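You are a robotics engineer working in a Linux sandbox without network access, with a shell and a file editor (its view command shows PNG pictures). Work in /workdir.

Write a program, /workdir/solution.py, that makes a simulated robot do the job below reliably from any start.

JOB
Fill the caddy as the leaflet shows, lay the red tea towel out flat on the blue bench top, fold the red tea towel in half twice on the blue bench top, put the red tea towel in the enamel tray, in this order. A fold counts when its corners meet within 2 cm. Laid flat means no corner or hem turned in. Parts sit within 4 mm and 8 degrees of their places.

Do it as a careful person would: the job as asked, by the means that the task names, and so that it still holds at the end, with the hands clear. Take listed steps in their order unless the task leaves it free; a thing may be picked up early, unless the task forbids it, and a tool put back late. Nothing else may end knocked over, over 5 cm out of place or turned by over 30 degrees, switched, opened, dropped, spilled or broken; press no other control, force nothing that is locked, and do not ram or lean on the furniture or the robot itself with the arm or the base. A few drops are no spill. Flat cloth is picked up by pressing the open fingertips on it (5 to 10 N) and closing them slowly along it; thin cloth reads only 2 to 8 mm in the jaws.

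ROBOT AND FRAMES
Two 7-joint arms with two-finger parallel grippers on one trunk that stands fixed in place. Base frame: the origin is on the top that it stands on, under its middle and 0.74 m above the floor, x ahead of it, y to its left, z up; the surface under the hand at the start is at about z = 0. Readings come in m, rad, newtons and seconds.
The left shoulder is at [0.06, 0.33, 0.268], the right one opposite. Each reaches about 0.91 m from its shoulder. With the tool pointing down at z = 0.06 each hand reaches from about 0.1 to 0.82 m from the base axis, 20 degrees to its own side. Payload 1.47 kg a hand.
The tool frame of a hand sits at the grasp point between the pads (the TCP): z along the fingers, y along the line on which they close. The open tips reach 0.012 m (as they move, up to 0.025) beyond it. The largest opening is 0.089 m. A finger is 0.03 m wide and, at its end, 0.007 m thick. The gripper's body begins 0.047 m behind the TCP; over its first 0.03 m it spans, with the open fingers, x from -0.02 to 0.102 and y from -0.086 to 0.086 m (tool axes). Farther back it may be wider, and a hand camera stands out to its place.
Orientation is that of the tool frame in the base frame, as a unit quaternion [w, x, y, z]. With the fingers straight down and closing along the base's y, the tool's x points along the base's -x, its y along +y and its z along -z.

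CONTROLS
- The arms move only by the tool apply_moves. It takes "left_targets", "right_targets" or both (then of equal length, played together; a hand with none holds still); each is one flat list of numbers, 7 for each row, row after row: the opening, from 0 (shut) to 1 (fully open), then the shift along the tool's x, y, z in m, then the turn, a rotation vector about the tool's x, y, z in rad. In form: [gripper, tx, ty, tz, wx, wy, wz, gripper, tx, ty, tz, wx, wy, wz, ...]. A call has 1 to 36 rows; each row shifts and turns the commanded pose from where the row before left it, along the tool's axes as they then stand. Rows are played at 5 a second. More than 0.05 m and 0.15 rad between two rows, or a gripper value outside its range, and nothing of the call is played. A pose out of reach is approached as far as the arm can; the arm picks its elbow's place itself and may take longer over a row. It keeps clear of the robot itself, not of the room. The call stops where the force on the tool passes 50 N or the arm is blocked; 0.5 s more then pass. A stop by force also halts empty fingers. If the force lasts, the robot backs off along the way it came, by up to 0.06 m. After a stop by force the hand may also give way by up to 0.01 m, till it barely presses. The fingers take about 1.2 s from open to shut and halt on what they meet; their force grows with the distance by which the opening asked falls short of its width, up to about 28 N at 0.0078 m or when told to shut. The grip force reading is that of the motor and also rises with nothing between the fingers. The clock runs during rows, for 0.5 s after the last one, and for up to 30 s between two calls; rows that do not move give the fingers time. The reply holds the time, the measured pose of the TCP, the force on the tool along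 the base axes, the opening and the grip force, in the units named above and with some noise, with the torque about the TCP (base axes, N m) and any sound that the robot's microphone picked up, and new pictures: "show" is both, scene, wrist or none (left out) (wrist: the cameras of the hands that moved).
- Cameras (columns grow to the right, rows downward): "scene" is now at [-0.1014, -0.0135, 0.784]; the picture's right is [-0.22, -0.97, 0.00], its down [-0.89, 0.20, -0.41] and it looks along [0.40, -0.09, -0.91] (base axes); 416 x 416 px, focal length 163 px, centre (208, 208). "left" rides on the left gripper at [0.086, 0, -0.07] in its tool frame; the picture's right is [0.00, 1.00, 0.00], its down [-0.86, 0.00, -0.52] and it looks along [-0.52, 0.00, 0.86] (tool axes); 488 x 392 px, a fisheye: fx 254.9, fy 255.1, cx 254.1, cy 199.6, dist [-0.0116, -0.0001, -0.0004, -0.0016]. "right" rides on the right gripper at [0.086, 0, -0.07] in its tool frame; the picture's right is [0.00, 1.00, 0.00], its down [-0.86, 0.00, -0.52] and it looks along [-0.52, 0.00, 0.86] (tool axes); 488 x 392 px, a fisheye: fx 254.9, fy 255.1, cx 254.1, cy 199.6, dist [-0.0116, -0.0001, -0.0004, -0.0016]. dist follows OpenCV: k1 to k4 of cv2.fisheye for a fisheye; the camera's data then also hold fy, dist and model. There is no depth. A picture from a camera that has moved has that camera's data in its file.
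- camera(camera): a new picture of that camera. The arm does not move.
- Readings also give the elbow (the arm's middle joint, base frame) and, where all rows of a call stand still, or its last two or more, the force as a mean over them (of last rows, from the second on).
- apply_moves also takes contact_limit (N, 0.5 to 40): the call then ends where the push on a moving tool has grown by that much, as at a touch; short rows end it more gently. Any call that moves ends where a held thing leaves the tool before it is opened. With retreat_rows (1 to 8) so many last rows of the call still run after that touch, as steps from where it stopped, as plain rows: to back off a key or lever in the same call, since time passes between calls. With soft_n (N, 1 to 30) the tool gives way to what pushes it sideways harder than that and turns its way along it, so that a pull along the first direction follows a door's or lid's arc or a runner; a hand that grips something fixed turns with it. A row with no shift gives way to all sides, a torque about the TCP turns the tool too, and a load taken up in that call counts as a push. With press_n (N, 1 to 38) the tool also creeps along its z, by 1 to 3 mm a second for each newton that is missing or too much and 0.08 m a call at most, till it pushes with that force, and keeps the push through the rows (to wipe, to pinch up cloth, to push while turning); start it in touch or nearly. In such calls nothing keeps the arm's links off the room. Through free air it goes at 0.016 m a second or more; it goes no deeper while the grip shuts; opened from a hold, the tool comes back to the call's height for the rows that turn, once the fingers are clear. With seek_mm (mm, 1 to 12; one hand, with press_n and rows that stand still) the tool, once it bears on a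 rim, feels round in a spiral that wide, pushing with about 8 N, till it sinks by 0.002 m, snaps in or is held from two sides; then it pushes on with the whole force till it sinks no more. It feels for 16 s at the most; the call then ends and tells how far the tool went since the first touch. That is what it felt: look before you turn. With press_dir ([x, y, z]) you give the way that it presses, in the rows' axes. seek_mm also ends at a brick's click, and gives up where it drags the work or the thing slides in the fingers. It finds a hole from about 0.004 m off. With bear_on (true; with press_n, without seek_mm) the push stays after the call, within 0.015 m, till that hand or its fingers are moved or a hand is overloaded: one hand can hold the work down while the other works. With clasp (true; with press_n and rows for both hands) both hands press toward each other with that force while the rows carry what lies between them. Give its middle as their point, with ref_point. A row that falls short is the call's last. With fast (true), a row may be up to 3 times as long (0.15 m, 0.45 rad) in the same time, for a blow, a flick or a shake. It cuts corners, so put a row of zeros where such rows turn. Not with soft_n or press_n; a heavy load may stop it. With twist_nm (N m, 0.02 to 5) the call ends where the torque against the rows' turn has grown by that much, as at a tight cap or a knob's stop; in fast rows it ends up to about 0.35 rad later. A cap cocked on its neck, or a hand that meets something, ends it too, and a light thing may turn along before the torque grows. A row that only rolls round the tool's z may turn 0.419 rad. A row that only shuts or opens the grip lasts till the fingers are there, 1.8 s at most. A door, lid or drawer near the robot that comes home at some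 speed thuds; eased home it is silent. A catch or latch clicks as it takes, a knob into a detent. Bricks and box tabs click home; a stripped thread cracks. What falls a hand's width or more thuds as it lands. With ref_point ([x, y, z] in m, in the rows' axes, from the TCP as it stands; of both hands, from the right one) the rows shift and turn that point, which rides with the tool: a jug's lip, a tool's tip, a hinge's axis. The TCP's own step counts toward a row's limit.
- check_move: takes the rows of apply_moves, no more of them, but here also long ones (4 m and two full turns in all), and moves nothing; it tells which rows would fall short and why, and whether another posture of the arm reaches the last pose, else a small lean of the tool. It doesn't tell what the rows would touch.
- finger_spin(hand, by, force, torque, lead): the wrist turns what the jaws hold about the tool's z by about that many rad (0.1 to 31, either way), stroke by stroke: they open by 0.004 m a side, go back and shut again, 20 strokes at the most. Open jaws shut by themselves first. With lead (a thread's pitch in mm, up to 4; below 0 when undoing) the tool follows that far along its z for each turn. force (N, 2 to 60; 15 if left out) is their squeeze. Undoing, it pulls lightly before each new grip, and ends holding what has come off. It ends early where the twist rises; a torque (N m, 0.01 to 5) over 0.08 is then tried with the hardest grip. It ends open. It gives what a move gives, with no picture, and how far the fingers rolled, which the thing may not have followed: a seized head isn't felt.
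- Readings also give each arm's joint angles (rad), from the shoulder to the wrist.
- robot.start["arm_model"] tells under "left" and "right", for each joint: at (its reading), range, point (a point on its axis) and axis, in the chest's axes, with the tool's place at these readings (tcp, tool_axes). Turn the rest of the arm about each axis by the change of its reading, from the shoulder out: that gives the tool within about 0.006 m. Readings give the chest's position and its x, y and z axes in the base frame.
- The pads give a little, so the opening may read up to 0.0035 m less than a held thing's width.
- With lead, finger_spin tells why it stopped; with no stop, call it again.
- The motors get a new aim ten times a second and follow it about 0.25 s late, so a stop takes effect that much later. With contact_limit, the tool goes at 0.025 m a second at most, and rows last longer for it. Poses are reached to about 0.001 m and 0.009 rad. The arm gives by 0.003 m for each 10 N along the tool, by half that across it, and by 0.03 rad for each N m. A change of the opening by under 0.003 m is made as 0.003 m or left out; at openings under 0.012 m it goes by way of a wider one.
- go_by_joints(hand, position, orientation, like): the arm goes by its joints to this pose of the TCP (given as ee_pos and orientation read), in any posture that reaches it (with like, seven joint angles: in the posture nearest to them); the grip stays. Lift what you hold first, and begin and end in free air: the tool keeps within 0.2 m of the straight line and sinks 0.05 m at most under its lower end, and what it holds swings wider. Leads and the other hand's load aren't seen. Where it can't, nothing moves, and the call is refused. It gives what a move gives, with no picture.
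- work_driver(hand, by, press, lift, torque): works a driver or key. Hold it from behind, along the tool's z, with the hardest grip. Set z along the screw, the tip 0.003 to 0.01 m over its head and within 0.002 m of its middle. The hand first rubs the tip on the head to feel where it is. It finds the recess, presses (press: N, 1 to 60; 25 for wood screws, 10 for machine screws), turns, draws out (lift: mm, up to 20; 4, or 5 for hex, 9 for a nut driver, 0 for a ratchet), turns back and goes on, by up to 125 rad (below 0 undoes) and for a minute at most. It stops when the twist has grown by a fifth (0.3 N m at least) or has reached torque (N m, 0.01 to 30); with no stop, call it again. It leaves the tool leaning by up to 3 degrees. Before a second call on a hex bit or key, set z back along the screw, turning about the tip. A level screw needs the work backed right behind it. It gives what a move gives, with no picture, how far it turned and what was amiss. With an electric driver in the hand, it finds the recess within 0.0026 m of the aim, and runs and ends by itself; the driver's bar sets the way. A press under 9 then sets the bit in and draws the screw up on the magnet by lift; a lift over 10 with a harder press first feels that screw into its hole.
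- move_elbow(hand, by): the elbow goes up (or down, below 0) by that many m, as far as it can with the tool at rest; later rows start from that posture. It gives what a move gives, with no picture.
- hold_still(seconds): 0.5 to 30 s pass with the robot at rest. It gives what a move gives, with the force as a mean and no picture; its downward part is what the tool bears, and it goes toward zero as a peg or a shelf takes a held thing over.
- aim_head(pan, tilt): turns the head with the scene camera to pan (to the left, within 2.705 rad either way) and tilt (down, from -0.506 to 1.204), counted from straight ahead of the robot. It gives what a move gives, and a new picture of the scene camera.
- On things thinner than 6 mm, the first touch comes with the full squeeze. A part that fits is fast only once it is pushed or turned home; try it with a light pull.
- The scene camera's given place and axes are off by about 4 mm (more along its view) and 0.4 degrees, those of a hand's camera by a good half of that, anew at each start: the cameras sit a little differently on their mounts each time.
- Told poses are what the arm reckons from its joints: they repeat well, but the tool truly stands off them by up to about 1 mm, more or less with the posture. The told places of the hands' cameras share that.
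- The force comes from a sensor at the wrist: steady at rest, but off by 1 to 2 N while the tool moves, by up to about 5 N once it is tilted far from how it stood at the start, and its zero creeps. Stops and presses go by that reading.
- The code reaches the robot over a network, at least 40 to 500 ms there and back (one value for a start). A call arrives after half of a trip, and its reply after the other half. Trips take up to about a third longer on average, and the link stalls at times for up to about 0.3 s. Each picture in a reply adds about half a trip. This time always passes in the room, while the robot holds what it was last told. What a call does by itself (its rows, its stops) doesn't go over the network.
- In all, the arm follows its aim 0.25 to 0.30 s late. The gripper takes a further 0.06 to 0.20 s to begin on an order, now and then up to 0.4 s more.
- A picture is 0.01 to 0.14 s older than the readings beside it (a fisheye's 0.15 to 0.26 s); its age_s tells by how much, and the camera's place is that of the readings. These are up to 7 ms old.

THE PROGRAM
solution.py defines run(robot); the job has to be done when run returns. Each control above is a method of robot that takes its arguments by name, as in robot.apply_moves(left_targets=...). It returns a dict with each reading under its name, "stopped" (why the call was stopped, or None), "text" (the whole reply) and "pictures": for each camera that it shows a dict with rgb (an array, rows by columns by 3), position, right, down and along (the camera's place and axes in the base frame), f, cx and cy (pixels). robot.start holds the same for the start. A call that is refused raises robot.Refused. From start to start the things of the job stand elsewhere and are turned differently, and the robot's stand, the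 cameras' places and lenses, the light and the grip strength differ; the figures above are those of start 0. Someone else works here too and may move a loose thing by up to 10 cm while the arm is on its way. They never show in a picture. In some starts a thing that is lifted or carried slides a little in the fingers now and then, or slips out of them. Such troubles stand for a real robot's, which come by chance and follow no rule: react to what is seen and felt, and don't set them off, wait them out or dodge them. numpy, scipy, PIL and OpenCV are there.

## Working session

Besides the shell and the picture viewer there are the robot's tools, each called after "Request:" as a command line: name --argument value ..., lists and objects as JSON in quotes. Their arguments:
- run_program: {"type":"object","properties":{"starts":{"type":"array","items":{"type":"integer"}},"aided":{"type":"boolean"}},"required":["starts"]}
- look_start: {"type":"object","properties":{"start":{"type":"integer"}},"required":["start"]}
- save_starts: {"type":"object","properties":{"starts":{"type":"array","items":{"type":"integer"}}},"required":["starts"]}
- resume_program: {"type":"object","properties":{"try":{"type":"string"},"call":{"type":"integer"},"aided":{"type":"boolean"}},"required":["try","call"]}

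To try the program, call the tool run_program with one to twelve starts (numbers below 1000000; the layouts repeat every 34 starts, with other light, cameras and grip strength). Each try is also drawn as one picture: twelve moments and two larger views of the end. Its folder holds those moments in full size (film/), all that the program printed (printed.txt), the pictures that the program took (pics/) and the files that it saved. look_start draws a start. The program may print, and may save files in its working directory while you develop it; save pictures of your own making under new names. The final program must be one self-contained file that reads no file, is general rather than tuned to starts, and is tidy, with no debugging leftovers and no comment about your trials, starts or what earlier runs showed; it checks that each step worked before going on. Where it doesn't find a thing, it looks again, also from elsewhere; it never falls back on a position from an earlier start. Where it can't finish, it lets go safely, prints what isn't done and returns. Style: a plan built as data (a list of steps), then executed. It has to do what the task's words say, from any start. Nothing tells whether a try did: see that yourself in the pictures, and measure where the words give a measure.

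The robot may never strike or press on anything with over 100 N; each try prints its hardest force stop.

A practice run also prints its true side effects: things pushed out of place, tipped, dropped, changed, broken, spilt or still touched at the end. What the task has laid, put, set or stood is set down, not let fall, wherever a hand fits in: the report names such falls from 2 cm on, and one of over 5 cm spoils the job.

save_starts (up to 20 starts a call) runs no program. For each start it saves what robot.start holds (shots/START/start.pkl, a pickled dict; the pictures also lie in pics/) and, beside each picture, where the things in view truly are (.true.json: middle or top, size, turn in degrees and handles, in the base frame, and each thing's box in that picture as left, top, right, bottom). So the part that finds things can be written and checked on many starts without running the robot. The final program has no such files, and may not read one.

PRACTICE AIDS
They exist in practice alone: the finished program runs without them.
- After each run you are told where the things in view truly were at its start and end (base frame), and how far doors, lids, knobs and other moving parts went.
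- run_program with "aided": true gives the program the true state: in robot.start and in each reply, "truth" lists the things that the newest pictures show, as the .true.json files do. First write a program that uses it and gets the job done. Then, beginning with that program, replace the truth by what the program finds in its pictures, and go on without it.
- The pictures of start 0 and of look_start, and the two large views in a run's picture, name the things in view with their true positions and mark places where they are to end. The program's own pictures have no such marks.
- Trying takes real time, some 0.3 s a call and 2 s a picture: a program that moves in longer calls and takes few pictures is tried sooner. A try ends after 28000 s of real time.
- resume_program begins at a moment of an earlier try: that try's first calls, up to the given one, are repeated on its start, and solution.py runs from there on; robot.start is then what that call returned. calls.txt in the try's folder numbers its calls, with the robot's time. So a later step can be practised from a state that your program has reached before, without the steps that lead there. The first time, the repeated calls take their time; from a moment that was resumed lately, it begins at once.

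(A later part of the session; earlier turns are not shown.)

View /workdir/dev/m_right0.png

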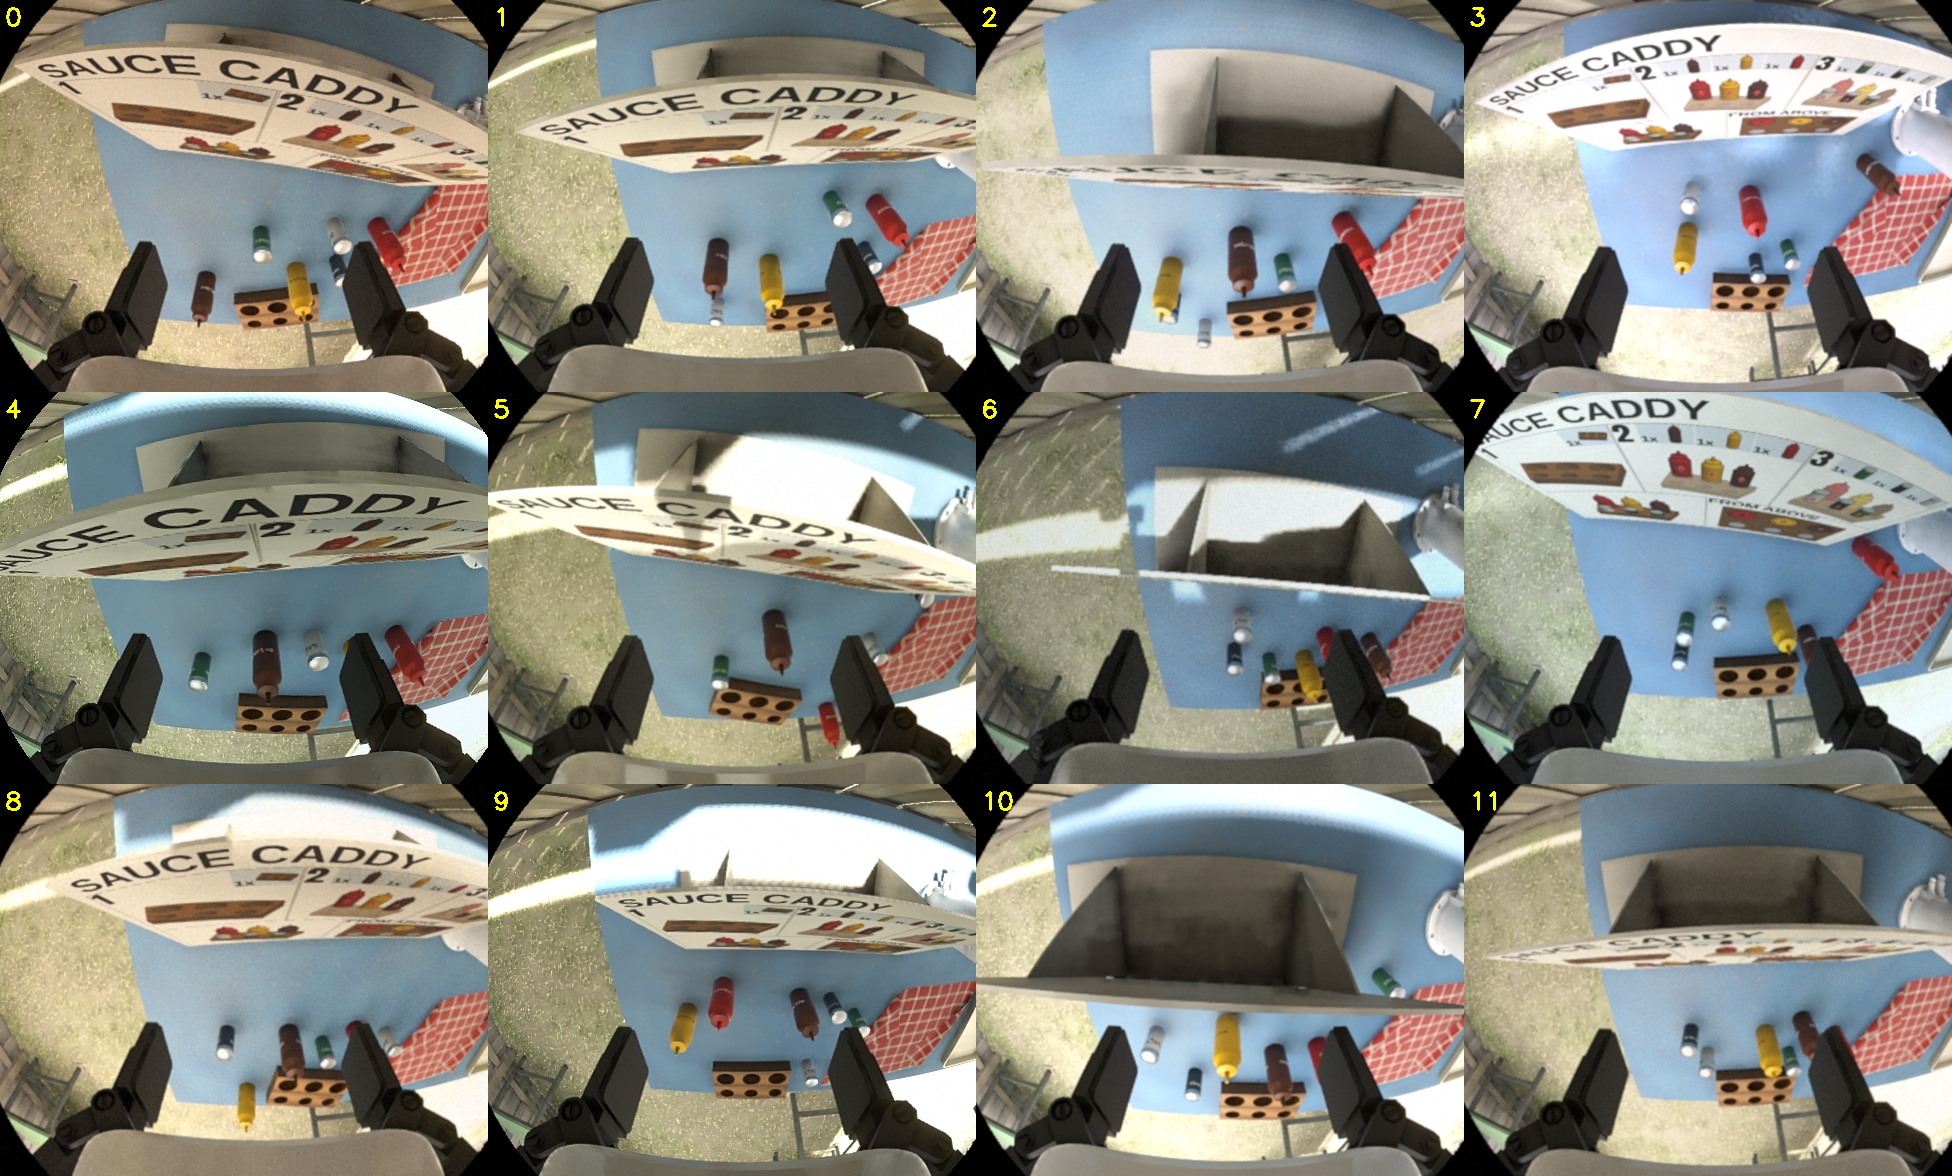

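View /workdir/dev/m_scene0.png

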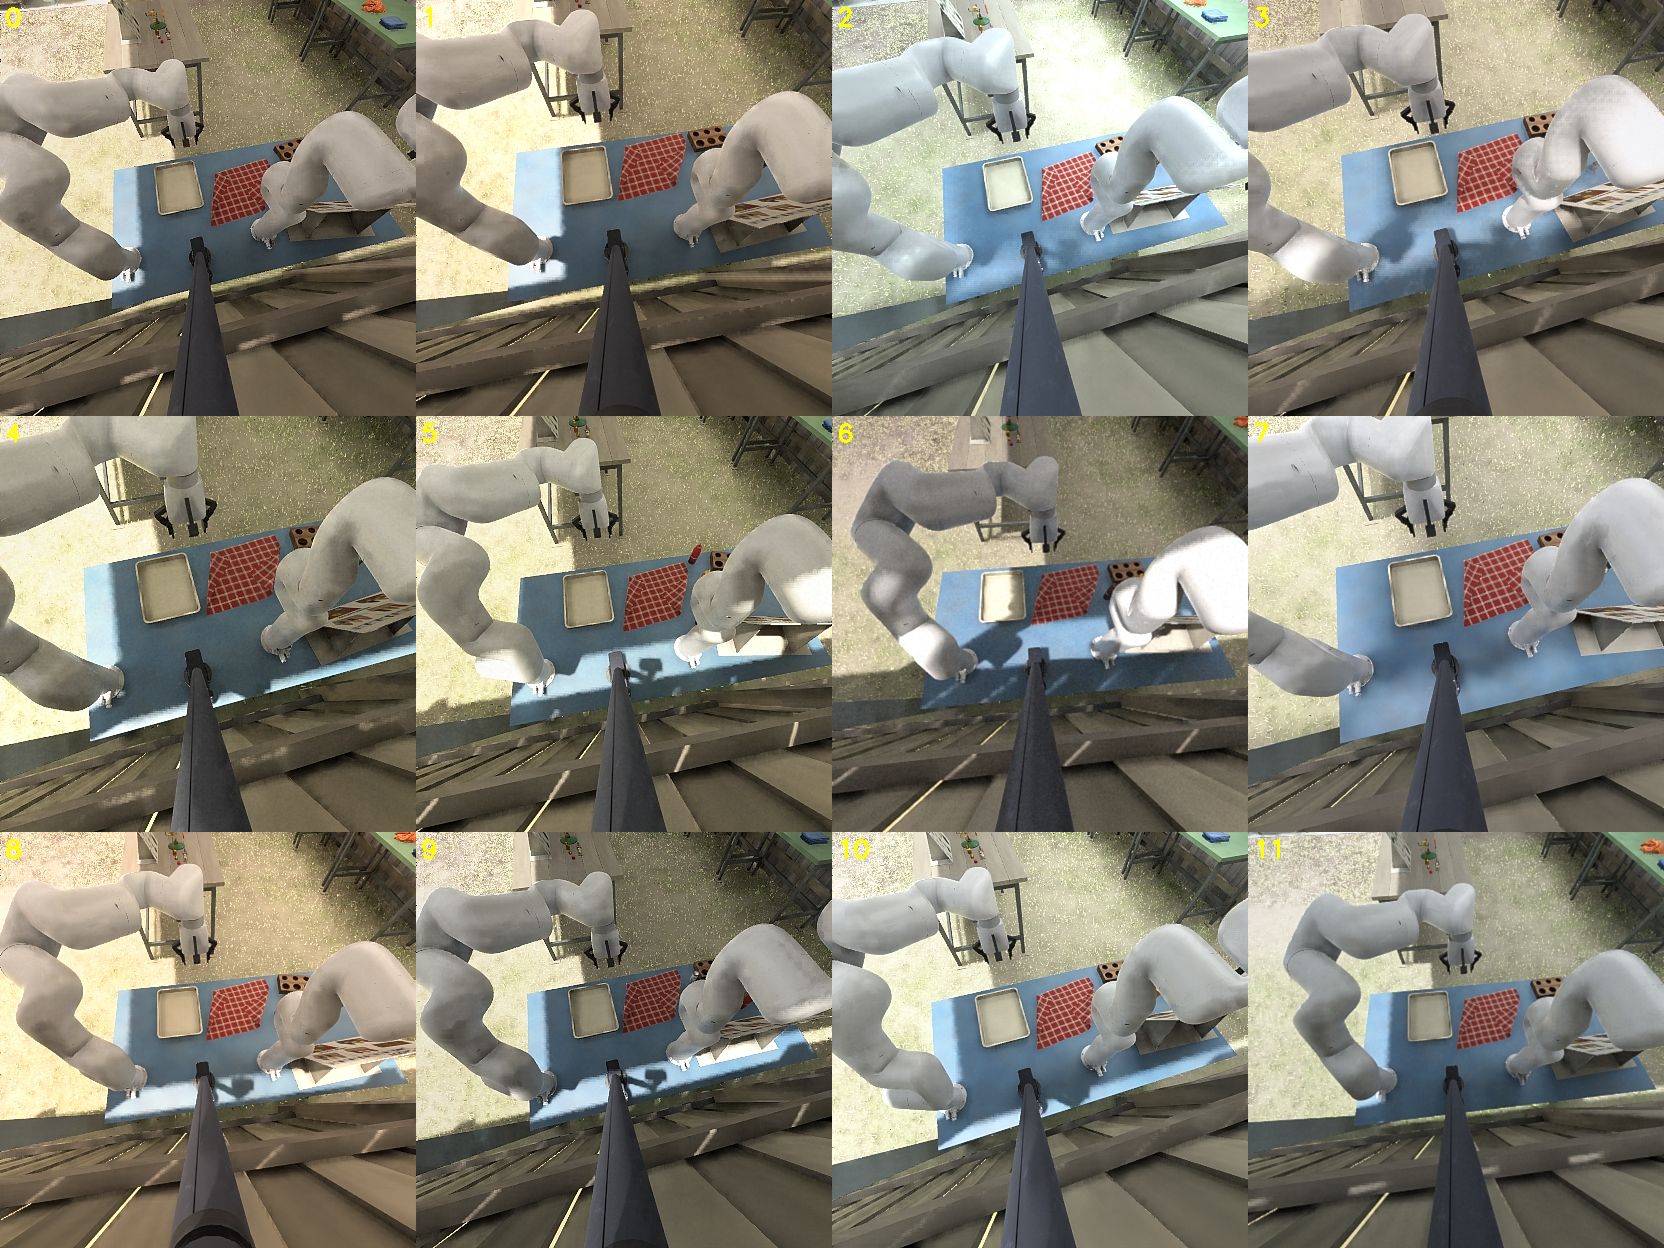

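View /workdir/dev/m_right1.png

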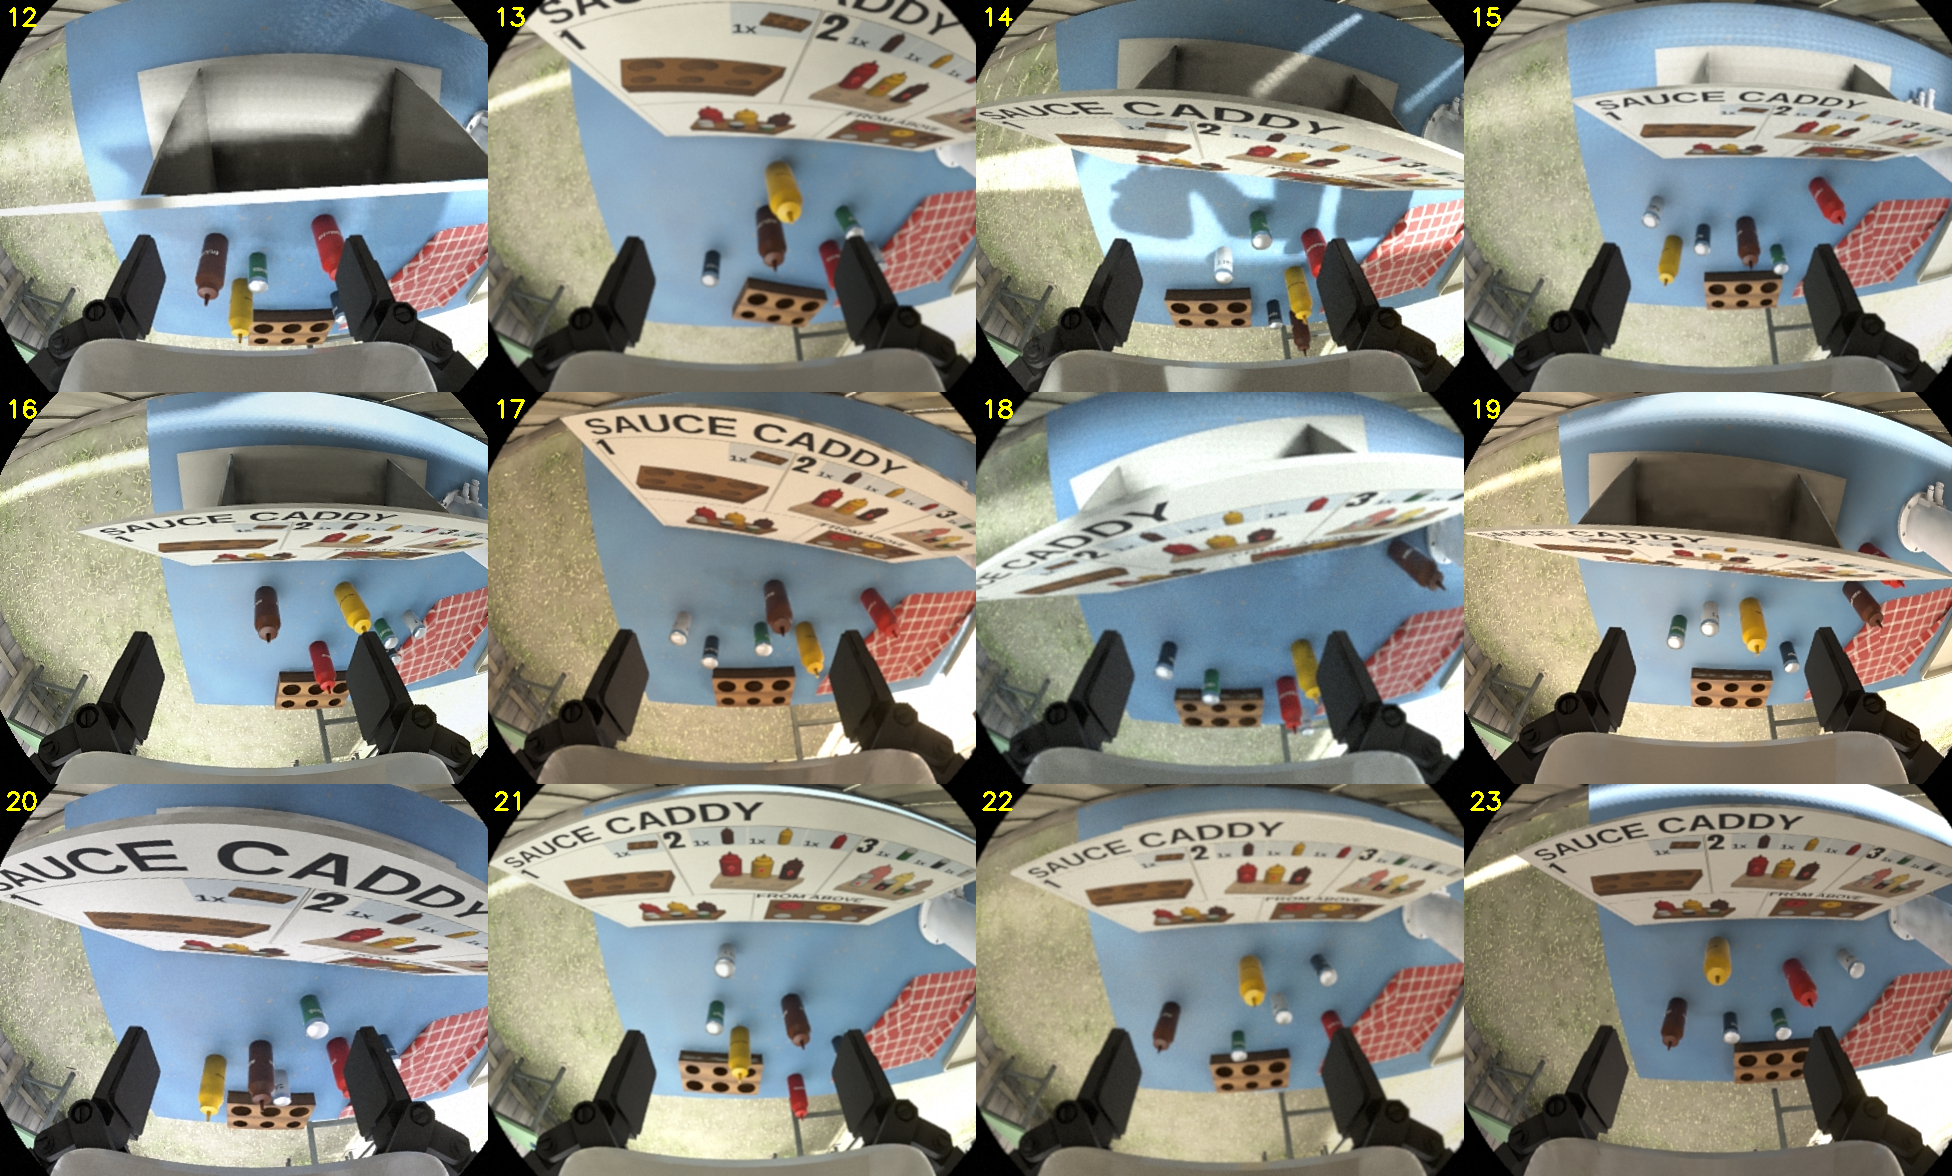

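View /workdir/dev/m_right2.png

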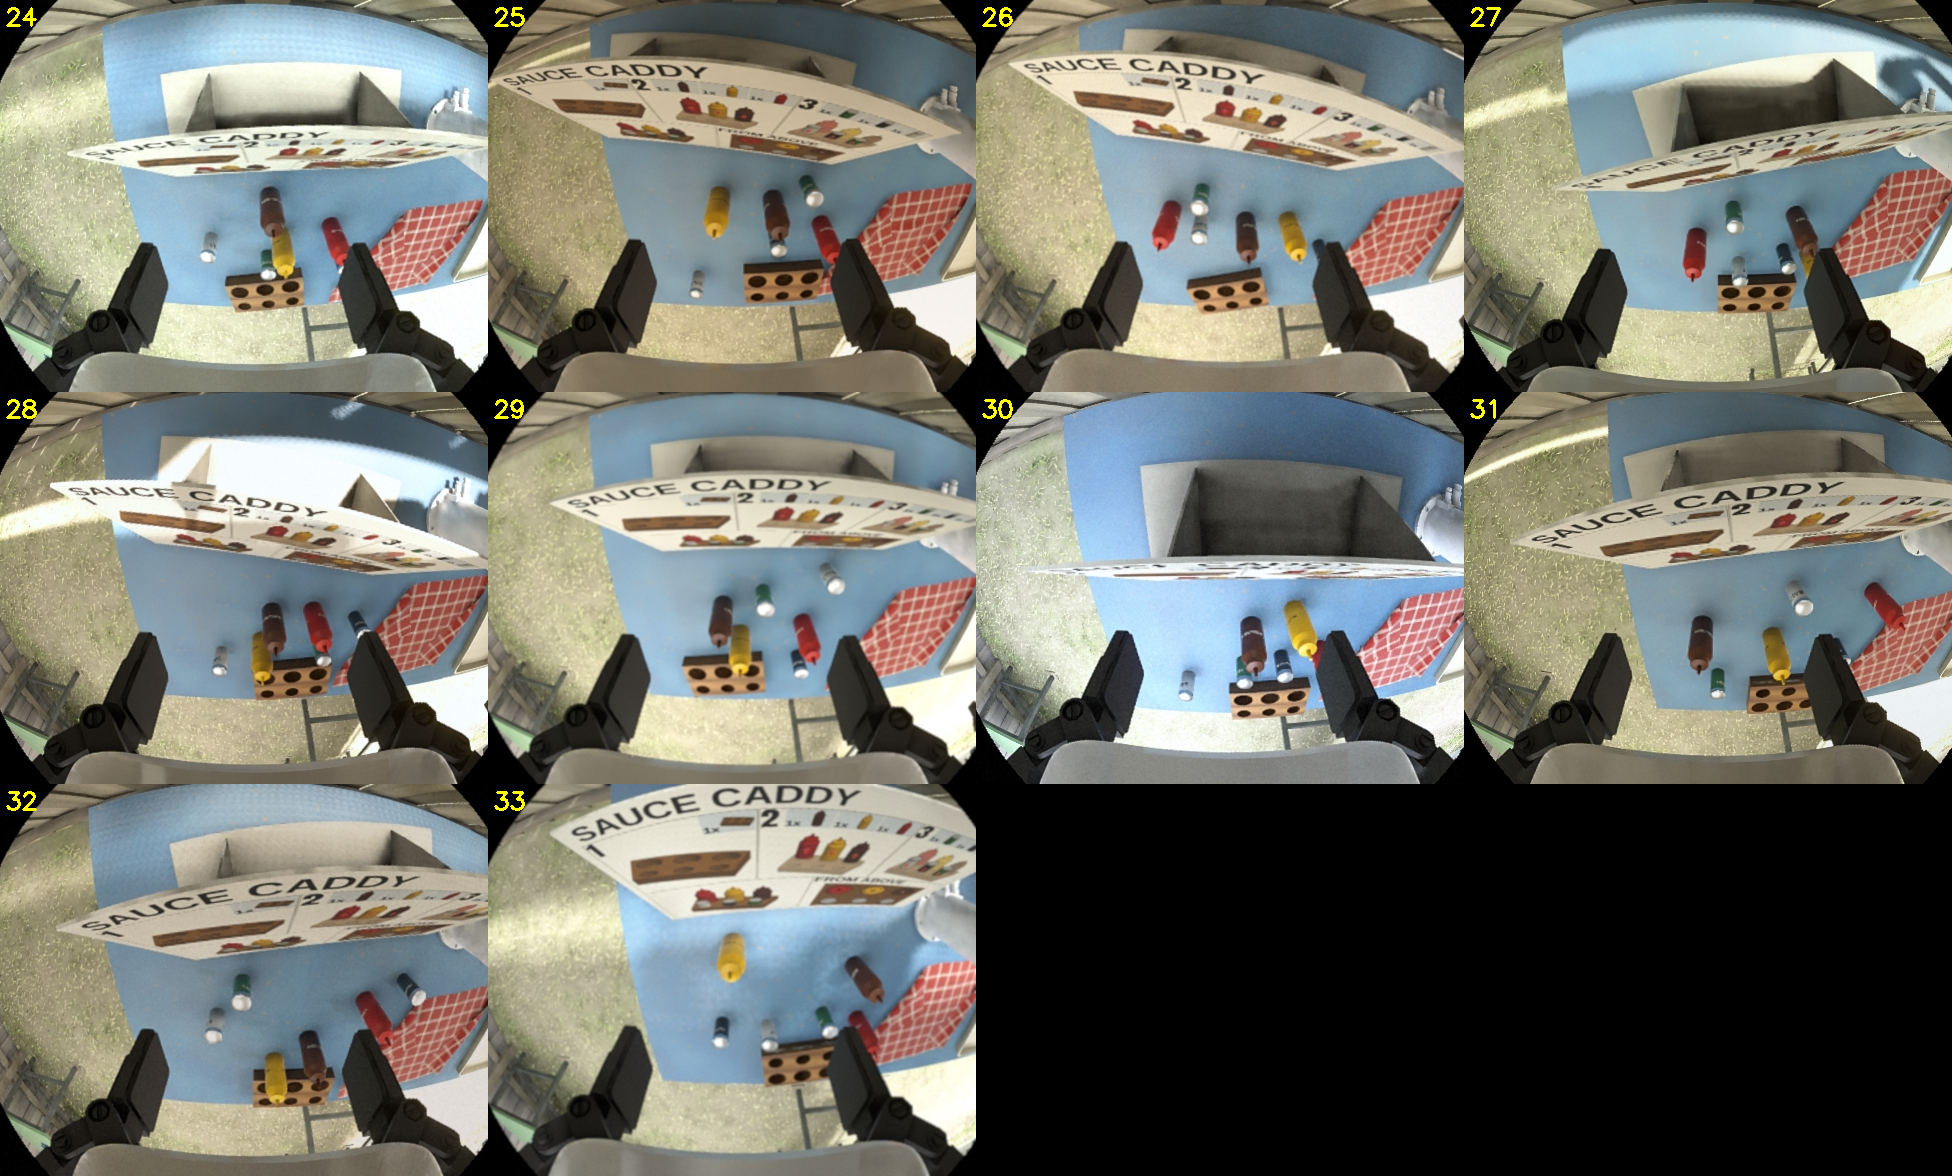

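```bash
cd /workdir; cat > dev/tab2.py <<'E'
import json,pickle,numpy as np,cv2
import matplotlib
E
cat > dev/tab2.py <<'E'
import json,pickle,numpy as np,cv2
ims=[];ALL={}
for s in range(34):
    T={}
    for c in ['scene','left','right']:
        for t in json.load(open(f'shots/{s}/pics/000_{c}.true.json'))['things']: T[t['name']]=t
    ALL[s]=T
    im=np.full((250,400,3),255,np.uint8)
    P=lambda p:(int((0.45-p[1])*270),int((0.7-p[0])*270))
    def box(c,sz,yaw,col):
        a=np.radians(yaw);R=np.array([[np.cos(a),-np.sin(a)],[np.sin(a),np.cos(a)]])
        pts=[P(np.array(c[:2])+R@np.array([i*sz[0]/2,j*sz[1]/2])) for i,j in[(1,1),(1,-1),(-1,-1),(-1,1)]]
        cv2.polylines(im,[np.array(pts)],True,col,1)
    cols={'tomato sauce bottle':(0,0,255),'mustard bottle':(0,200,255),'relish bottle':(20,40,100),'salt pot':(150,150,150),'pepper pot':(100,0,0),'herb pot':(0,150,0)}
    for n,t in T.items():
        if n in cols: cv2.circle(im,P(t['centre']),int(t['size'][0]/2*270),cols[n],-1)
        elif 'corners' in t:
            cv2.polylines(im,[np.array([P(p) for p in t['corners']])],True,(0,0,255),1)
            for p in t['own_corners']: cv2.circle(im,P(p),2,(0,0,0),-1)
        else: box(t.get('centre',t.get('top')),t['size'],t['yaw'],(200,100,0))
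    for y in(.33,-.33): cv2.circle(im,P([.06,y]),17,(0,0,0),1)
    cv2.putText(im,str(s),(5,25),0,0.8,(0,0,0),2)
    ims.append(im)
    t=T['red tea towel'];o=np.array(t['own_corners'])
    print(s,len(T),T['blue bench top']['top'][:2],T['blue bench top']['size'],T['enamel tray']['centre'][:2],T['enamel tray']['yaw'],'caddy',T['sauce caddy']['centre'][:2],T['sauce caddy']['yaw'],'towel',t['centre'][:2],t['lies_open'],np.linalg.norm(o[1]-o[3]).round(3),np.degrees(np.arctan2(*(o[1]-o[3])[1::-1])).round(0), 'leaf',T['leaflet']['centre'][:2],T['leaflet']['yaw'])
ims+=[im*0]
cv2.imwrite('dev/lay.png',np.vstack([np.hstack(ims[i*5:i*5+5]) for i in range(7)]))
pickle.dump(ALL,open('dev/truth.pkl','wb'))
E
python3 dev/tab2.py
```

```text
0 12 [0.24, -0.3] [1.38, 0.7] [0.395, 0.045] 90.0 caddy [0.497, -0.673] 100.0 towel [0.312, -0.293] 0.72 0.546 129.0 leaf [0.045, -0.658] 81.0
1 12 [0.24, -0.25] [1.38, 0.7] [0.395, 0.095] 90.0 caddy [0.516, -0.576] 94.0 towel [0.416, -0.248] 0.72 0.546 131.0 leaf [0.037, -0.64] 94.0
2 12 [0.24, -0.3] [1.38, 0.7] [0.395, 0.045] 90.0 caddy [0.481, -0.634] 99.0 towel [0.318, -0.291] 0.72 0.546 132.0 leaf [0.069, -0.622] 87.0
3 12 [0.24, -0.3] [1.38, 0.7] [0.395, 0.045] 90.0 caddy [0.506, -0.653] 86.0 towel [0.331, -0.295] 0.72 0.546 130.0 leaf [0.017, -0.722] 94.0
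4 12 [0.24, -0.3] [1.38, 0.7] [0.395, 0.045] 90.0 caddy [0.49, -0.675] 83.0 towel [0.401, -0.303] 0.72 0.546 129.0 leaf [0.038, -0.659] 95.0
5 12 [0.24, -0.25] [1.38, 0.7] [0.395, 0.095] 90.0 caddy [0.489, -0.702] 72.0 towel [0.373, -0.258] 0.72 0.546 131.0 leaf [0.065, -0.679] 81.0
6 12 [0.24, -0.2] [1.38, 0.7] [0.395, 0.145] 90.0 caddy [0.489, -0.563] 93.0 towel [0.398, -0.201] 0.72 0.546 131.0 leaf [0.113, -0.644] 85.0
7 12 [0.19, -0.3] [1.38, 0.7] [0.345, 0.045] 90.0 caddy [0.444, -0.643] 94.0 towel [0.333, -0.303] 0.72 0.545 133.0 leaf [0.001, -0.74] 83.0
8 12 [0.24, -0.25] [1.38, 0.7] [0.395, 0.095] 90.0 caddy [0.496, -0.597] 80.0 towel [0.395, -0.237] 0.72 0.545 132.0 leaf [0.025, -0.635] 94.0
9 12 [0.24, -0.3] [1.38, 0.7] [0.395, 0.045] 90.0 caddy [0.518, -0.706] 90.0 towel [0.403, -0.296] 0.72 0.546 129.0 leaf [0.067, -0.619] 90.0
10 12 [0.24, -0.3] [1.38, 0.7] [0.395, 0.045] 90.0 caddy [0.507, -0.657] 86.0 towel [0.353, -0.288] 0.72 0.546 131.0 leaf [0.095, -0.765] 87.0
11 12 [0.24, -0.25] [1.38, 0.7] [0.395, 0.095] 90.0 caddy [0.512, -0.637] 93.0 towel [0.364, -0.24] 0.72 0.545 132.0 leaf [0.08, -0.7] 93.0
12 12 [0.24, -0.3] [1.38, 0.7] [0.395, 0.045] 90.0 caddy [0.519, -0.647] 87.0 towel [0.403, -0.297] 0.72 0.546 128.0 leaf [0.066, -0.662] 94.0
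13 12 [0.24, -0.3] [1.38, 0.7] [0.395, 0.045] 90.0 caddy [0.472, -0.648] 73.0 towel [0.344, -0.295] 0.72 0.546 131.0 leaf [-0.001, -0.63] 88.0
14 12 [0.24, -0.3] [1.38, 0.7] [0.395, 0.045] 90.0 caddy [0.488, -0.777] 93.0 towel [0.371, -0.292] 0.72 0.546 132.0 leaf [0.057, -0.686] 83.0
15 12 [0.24, -0.3] [1.38, 0.7] [0.395, 0.045] 90.0 caddy [0.5, -0.667] 92.0 towel [0.396, -0.306] 0.72 0.546 127.0 leaf [0.049, -0.62] 91.0
16 12 [0.24, -0.2] [1.38, 0.7] [0.395, 0.145] 90.0 caddy [0.514, -0.582] 88.0 towel [0.394, -0.225] 0.72 0.545 136.0 leaf [0.066, -0.636] 93.0
17 12 [0.24, -0.3] [1.38, 0.7] [0.395, 0.045] 90.0 caddy [0.491, -0.7] 91.0 towel [0.389, -0.313] 0.72 0.546 127.0 leaf [0.033, -0.635] 82.0
18 12 [0.24, -0.3] [1.38, 0.7] [0.395, 0.045] 90.0 caddy [0.491, -0.749] -89.0 towel [0.398, -0.296] 0.72 0.546 129.0 leaf [0.05, -0.735] 102.0
19 12 [0.24, -0.3] [1.38, 0.7] [0.395, 0.045] 90.0 caddy [0.495, -0.703] -94.0 towel [0.397, -0.291] 0.73 0.545 134.0 leaf [0.08, -0.741] 84.0
20 12 [0.24, -0.3] [1.38, 0.7] [0.395, 0.045] 90.0 caddy [0.511, -0.697] 85.0 towel [0.415, -0.304] 0.72 0.546 133.0 leaf [0.044, -0.647] 85.0
21 12 [0.24, -0.3] [1.38, 0.7] [0.395, 0.045] 90.0 caddy [0.466, -0.78] -93.0 towel [0.356, -0.284] 0.72 0.546 132.0 leaf [0.007, -0.717] 91.0
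22 12 [0.24, -0.3] [1.38, 0.7] [0.395, 0.045] 90.0 caddy [0.486, -0.68] 96.0 towel [0.353, -0.287] 0.72 0.545 131.0 leaf [0.017, -0.692] 94.0
23 12 [0.19, -0.25] [1.38, 0.7] [0.345, 0.095] 90.0 caddy [0.453, -0.595] 93.0 towel [0.367, -0.245] 0.72 0.546 131.0 leaf [0.009, -0.67] 93.0
24 12 [0.24, -0.3] [1.38, 0.7] [0.395, 0.045] 90.0 caddy [0.506, -0.699] 100.0 towel [0.417, -0.307] 0.72 0.546 130.0 leaf [0.077, -0.672] 93.0
25 12 [0.24, -0.3] [1.38, 0.7] [0.395, 0.045] 90.0 caddy [0.474, -0.631] 93.0 towel [0.378, -0.324] 0.73 0.544 133.0 leaf [0.037, -0.758] 82.0
26 12 [0.24, -0.3] [1.38, 0.7] [0.395, 0.045] 90.0 caddy [0.511, -0.732] 105.0 towel [0.389, -0.293] 0.72 0.546 134.0 leaf [0.039, -0.713] 80.0
27 12 [0.24, -0.3] [1.38, 0.7] [0.395, 0.045] 90.0 caddy [0.499, -0.637] 89.0 towel [0.315, -0.289] 0.72 0.545 134.0 leaf [0.069, -0.643] 102.0
28 12 [0.24, -0.3] [1.38, 0.7] [0.395, 0.045] 90.0 caddy [0.49, -0.638] 95.0 towel [0.373, -0.308] 0.72 0.545 132.0 leaf [0.072, -0.689] 81.0
29 12 [0.24, -0.3] [1.38, 0.7] [0.395, 0.045] 90.0 caddy [0.47, -0.767] 97.0 towel [0.381, -0.293] 0.72 0.546 134.0 leaf [0.049, -0.667] 92.0
30 12 [0.24, -0.3] [1.38, 0.7] [0.395, 0.045] 90.0 caddy [0.513, -0.635] 94.0 towel [0.377, -0.287] 0.72 0.546 132.0 leaf [0.087, -0.652] 91.0
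31 12 [0.24, -0.2] [1.38, 0.7] [0.395, 0.145] 90.0 caddy [0.505, -0.561] -89.0 towel [0.393, -0.234] 0.72 0.545 136.0 leaf [0.04, -0.653] 99.0
32 12 [0.24, -0.3] [1.38, 0.7] [0.395, 0.045] 90.0 caddy [0.501, -0.638] 90.0 towel [0.4, -0.298] 0.72 0.545 133.0 leaf [0.036, -0.633] 98.0
33 12 [0.19, -0.25] [1.38, 0.7] [0.345, 0.095] 90.0 caddy [0.447, -0.584] -82.0 towel [0.334, -0.239] 0.72 0.546 133.0 leaf [-0.013, -0.648] 96.0
```

View /workdir/dev/lay.png

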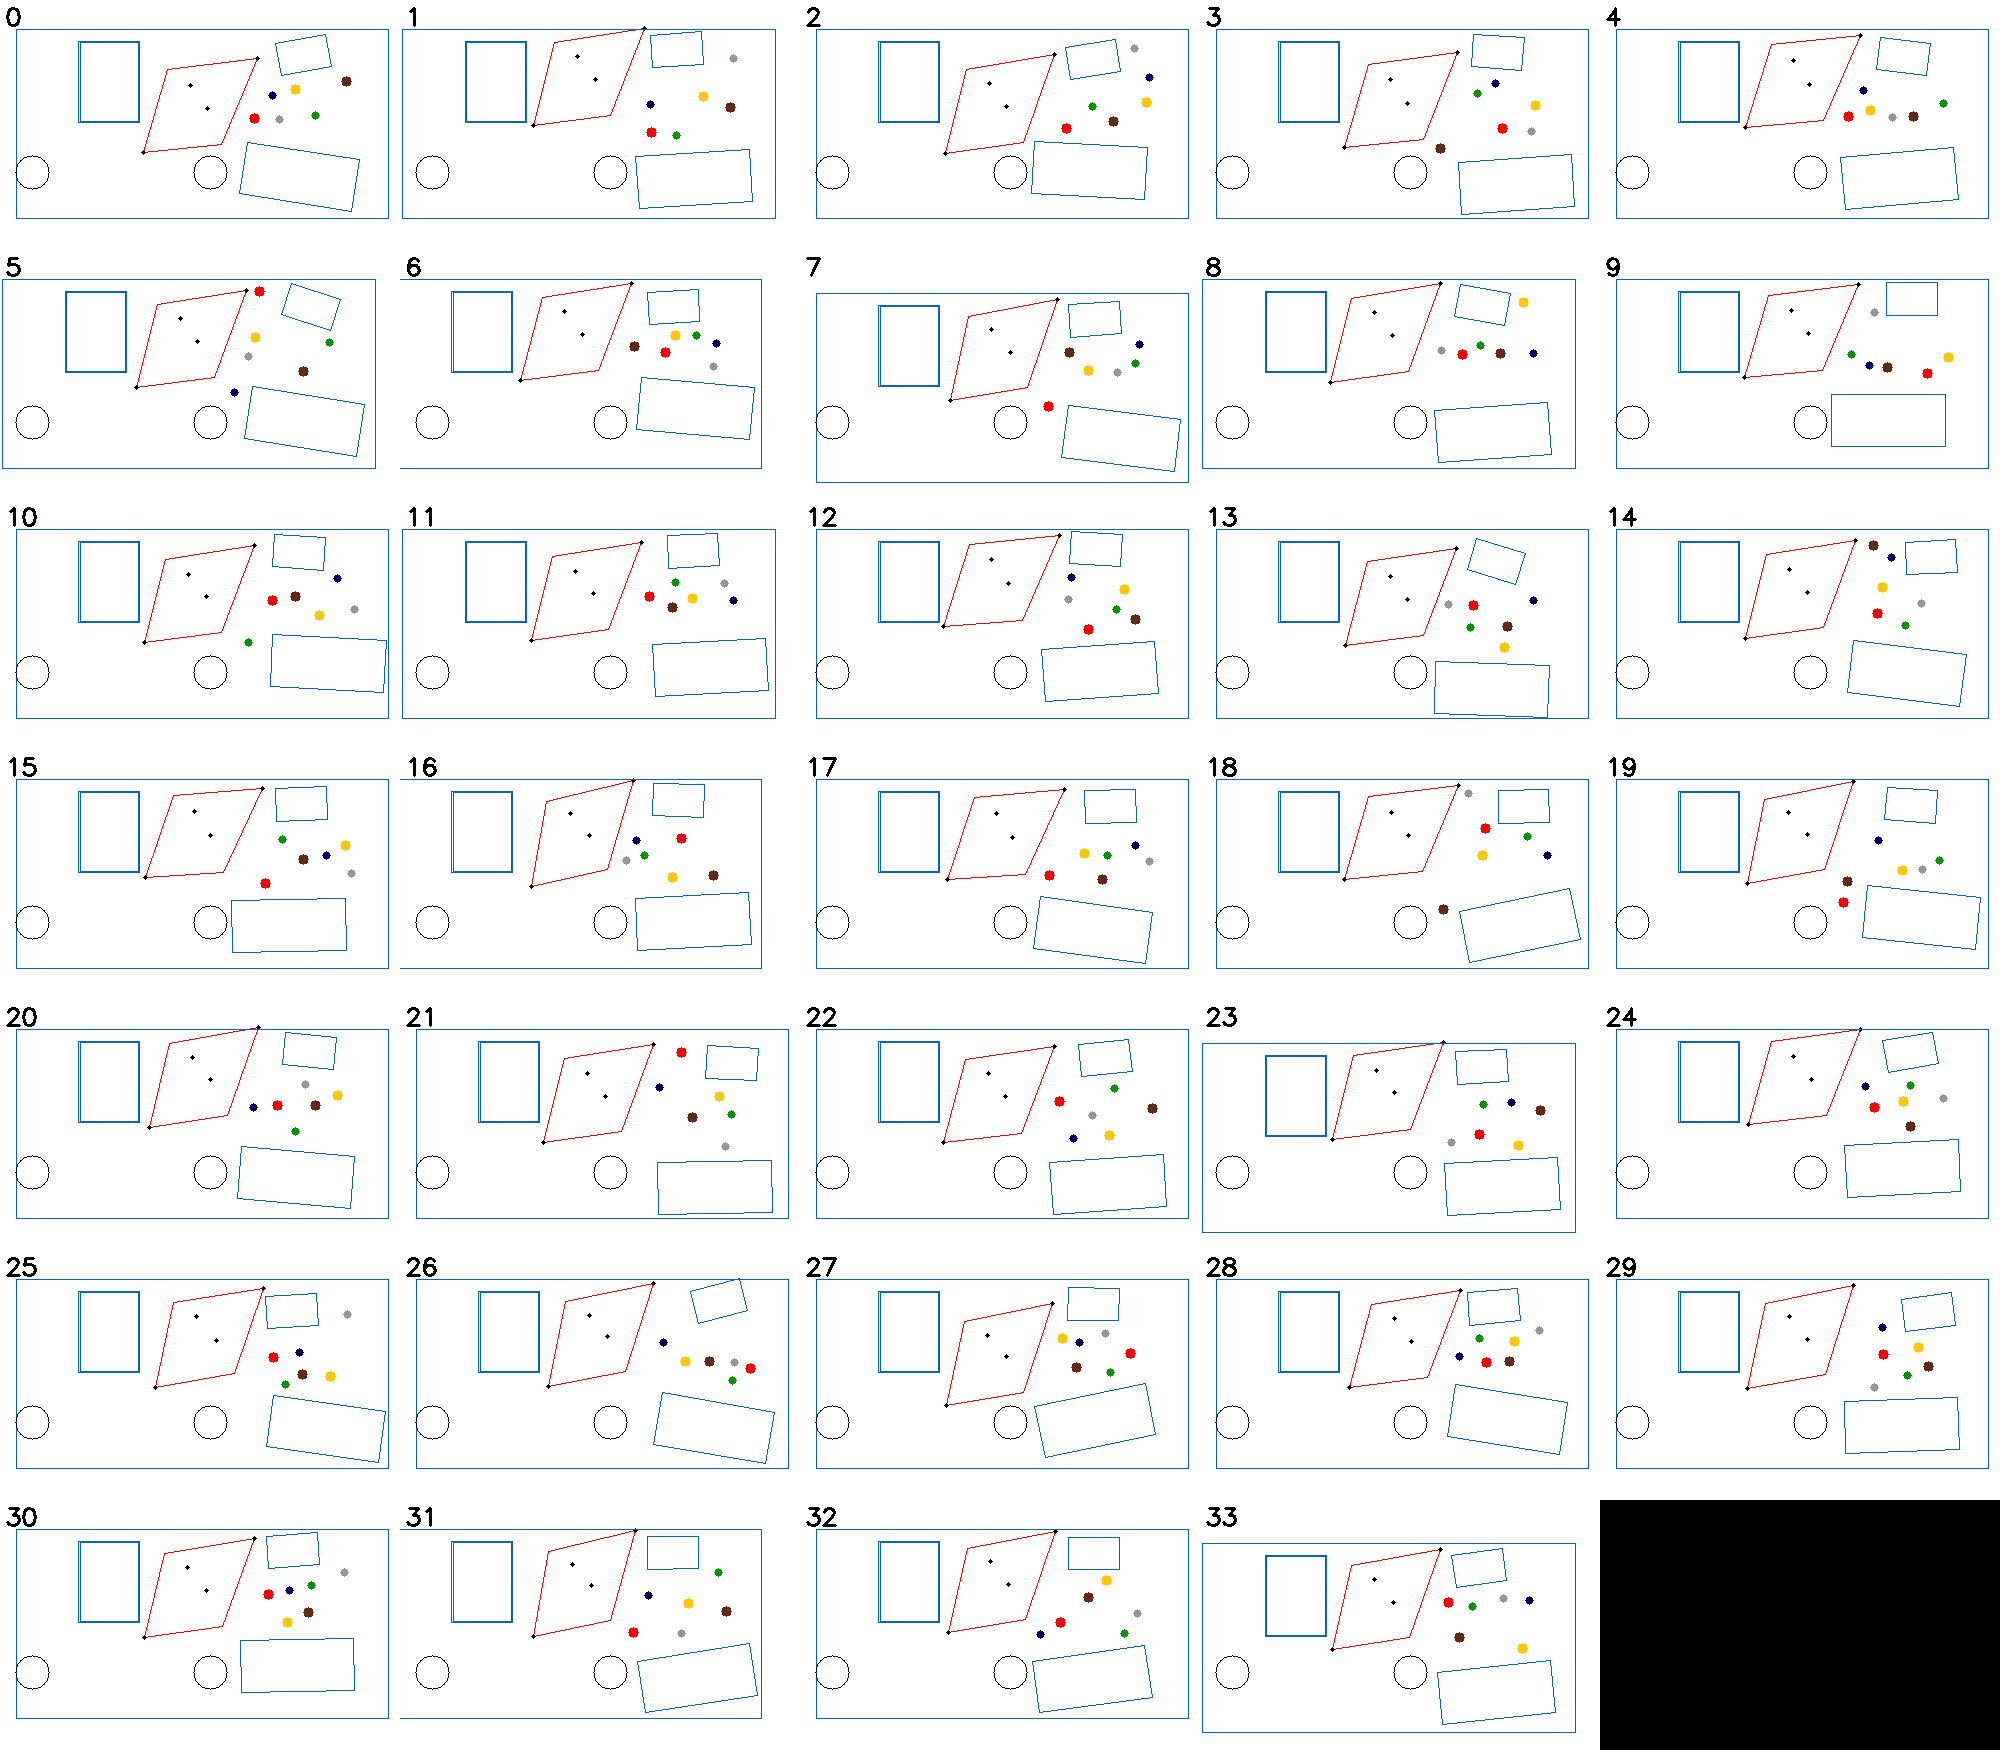

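```bash
cd /workdir; cat > dev/base0.py <<'E'
import numpy as np, cv2, pickle, time
from scipy.spatial.transform import Rotation as Rot

def quat_R(q): return Rot.from_quat([q[1],q[2],q[3],q[0]]).as_matrix()
def down(yaw, tilt=0.0):
    """tool z down, tool x along yaw; tilt>0 swings the fingers toward the tool's -x"""
    c,s=np.cos(yaw),np.sin(yaw)
    R=np.array([[c,s,0],[s,-c,0],[0,0,-1.]])
    return R@Rot.from_rotvec([0,-tilt,0]).as_matrix()
class Bot:
    def __init__(s,robot):
        s.r=robot; s.last=robot.start; s.grip={'left':1.0,'right':1.0}; s.log=[]
    def pose(s,h): return np.array(s.last[h+'_ee_pos']),quat_R(s.last[h+'_orientation'])
    def rows(s,h,wps,step=0.04,turn=0.14):
        p,R=s.pose(h); out=[]
        for q,Q in wps:
            q=np.array(q,float); w=Rot.from_matrix(R.T@Q).as_rotvec()
            n=int(max(1,np.ceil(np.linalg.norm(q-p)/step),np.ceil(np.linalg.norm(w)/turn)))
            d=(q-p)/n; dR=Rot.from_rotvec(w/n).as_matrix()
            for i in range(n):
                out.append([s.grip[h],*(R.T@d),*(w/n)]); R=R@dR
            p=q
        return out
    def go(s,h,*wps,step=0.04,**kw):
        rows=s.rows(h,wps,step)
        while rows:
            part,rows=rows[:36],rows[36:]
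            s.last=s.r.apply_moves(**{h+'_targets':[float(v) for r in part for v in r]},**kw)
            if s.last['stopped']: print('stopped',s.last['stopped']); break
        print(h,'at',s.last[h+'_ee_pos'],'err',np.round(s.pose(h)[0]-wps[-1][0],4),s.last[h+'_joint angles'],s.last['clock'])
        return s.last
    def look(s,c):
        s.last=s.r.camera(camera=c); s.log.append(s.last); return s.last['pictures'][c]
E
cat dev/base0.py > solution.py; cat >> solution.py <<'E'
def run(robot):
    b=Bot(robot); t0=time.time()
    T={t['name']:t for t in robot.start['truth']}
    p,R=b.pose('right')
    D=np.radians
    b.go('right',([p[0],p[1],0.38],R),([0.2,-0.7,0.38],down(D(-120))),([0.35,-0.68,0.35],down(D(-40))),([0.35,-0.68,0.35],down(0)))
    print(b.last['text'])
    b.look('right'); print(b.last['text']); print(b.last.keys())
    b.go('right',([0.25,-0.68,0.25],down(0,D(30))))
    b.look('right')
    b.go('right',([0.2,-0.58,0.2],down(0,D(35))))
    b.look('right')
    b.go('right',([0.2,-0.72,0.2],down(0,D(35))))
    b.look('right')
    b.go('right',([0.3,-0.68,0.3],down(0,D(0))))
    c=T['sauce caddy']['centre']
    b.go('right',([c[0]-0.1,c[1],0.25],down(0,D(-20))))
    b.look('right')
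    b.go('right',([c[0]-0.03,c[1],0.16],down(0,D(0))))
    b.look('right')
    b.go('right',([c[0]-0.03,c[1],0.25],down(0,D(0))))
    p,R=b.pose('left')
    b.go('left',([0.4,0.15,0.3],down(D(-130))))
    c=T['red tea towel']['centre']
    b.go('right',([c[0]+0.05,c[1],0.25],down(0,D(-20))))
    b.look('right')
    b.go('right',([c[0]+0.05,c[1],0.12],down(0,D(0))))
    b.look('right')
    b.go('right',([c[0]+0.1,c[1]-0.05,0.06],down(D(45),D(0))))
    b.look('right')
    b.look('scene')
    pickle.dump(b.log,open('log.pkl','wb'))
    print(time.time()-t0)
E
```

```text
(no output)
```

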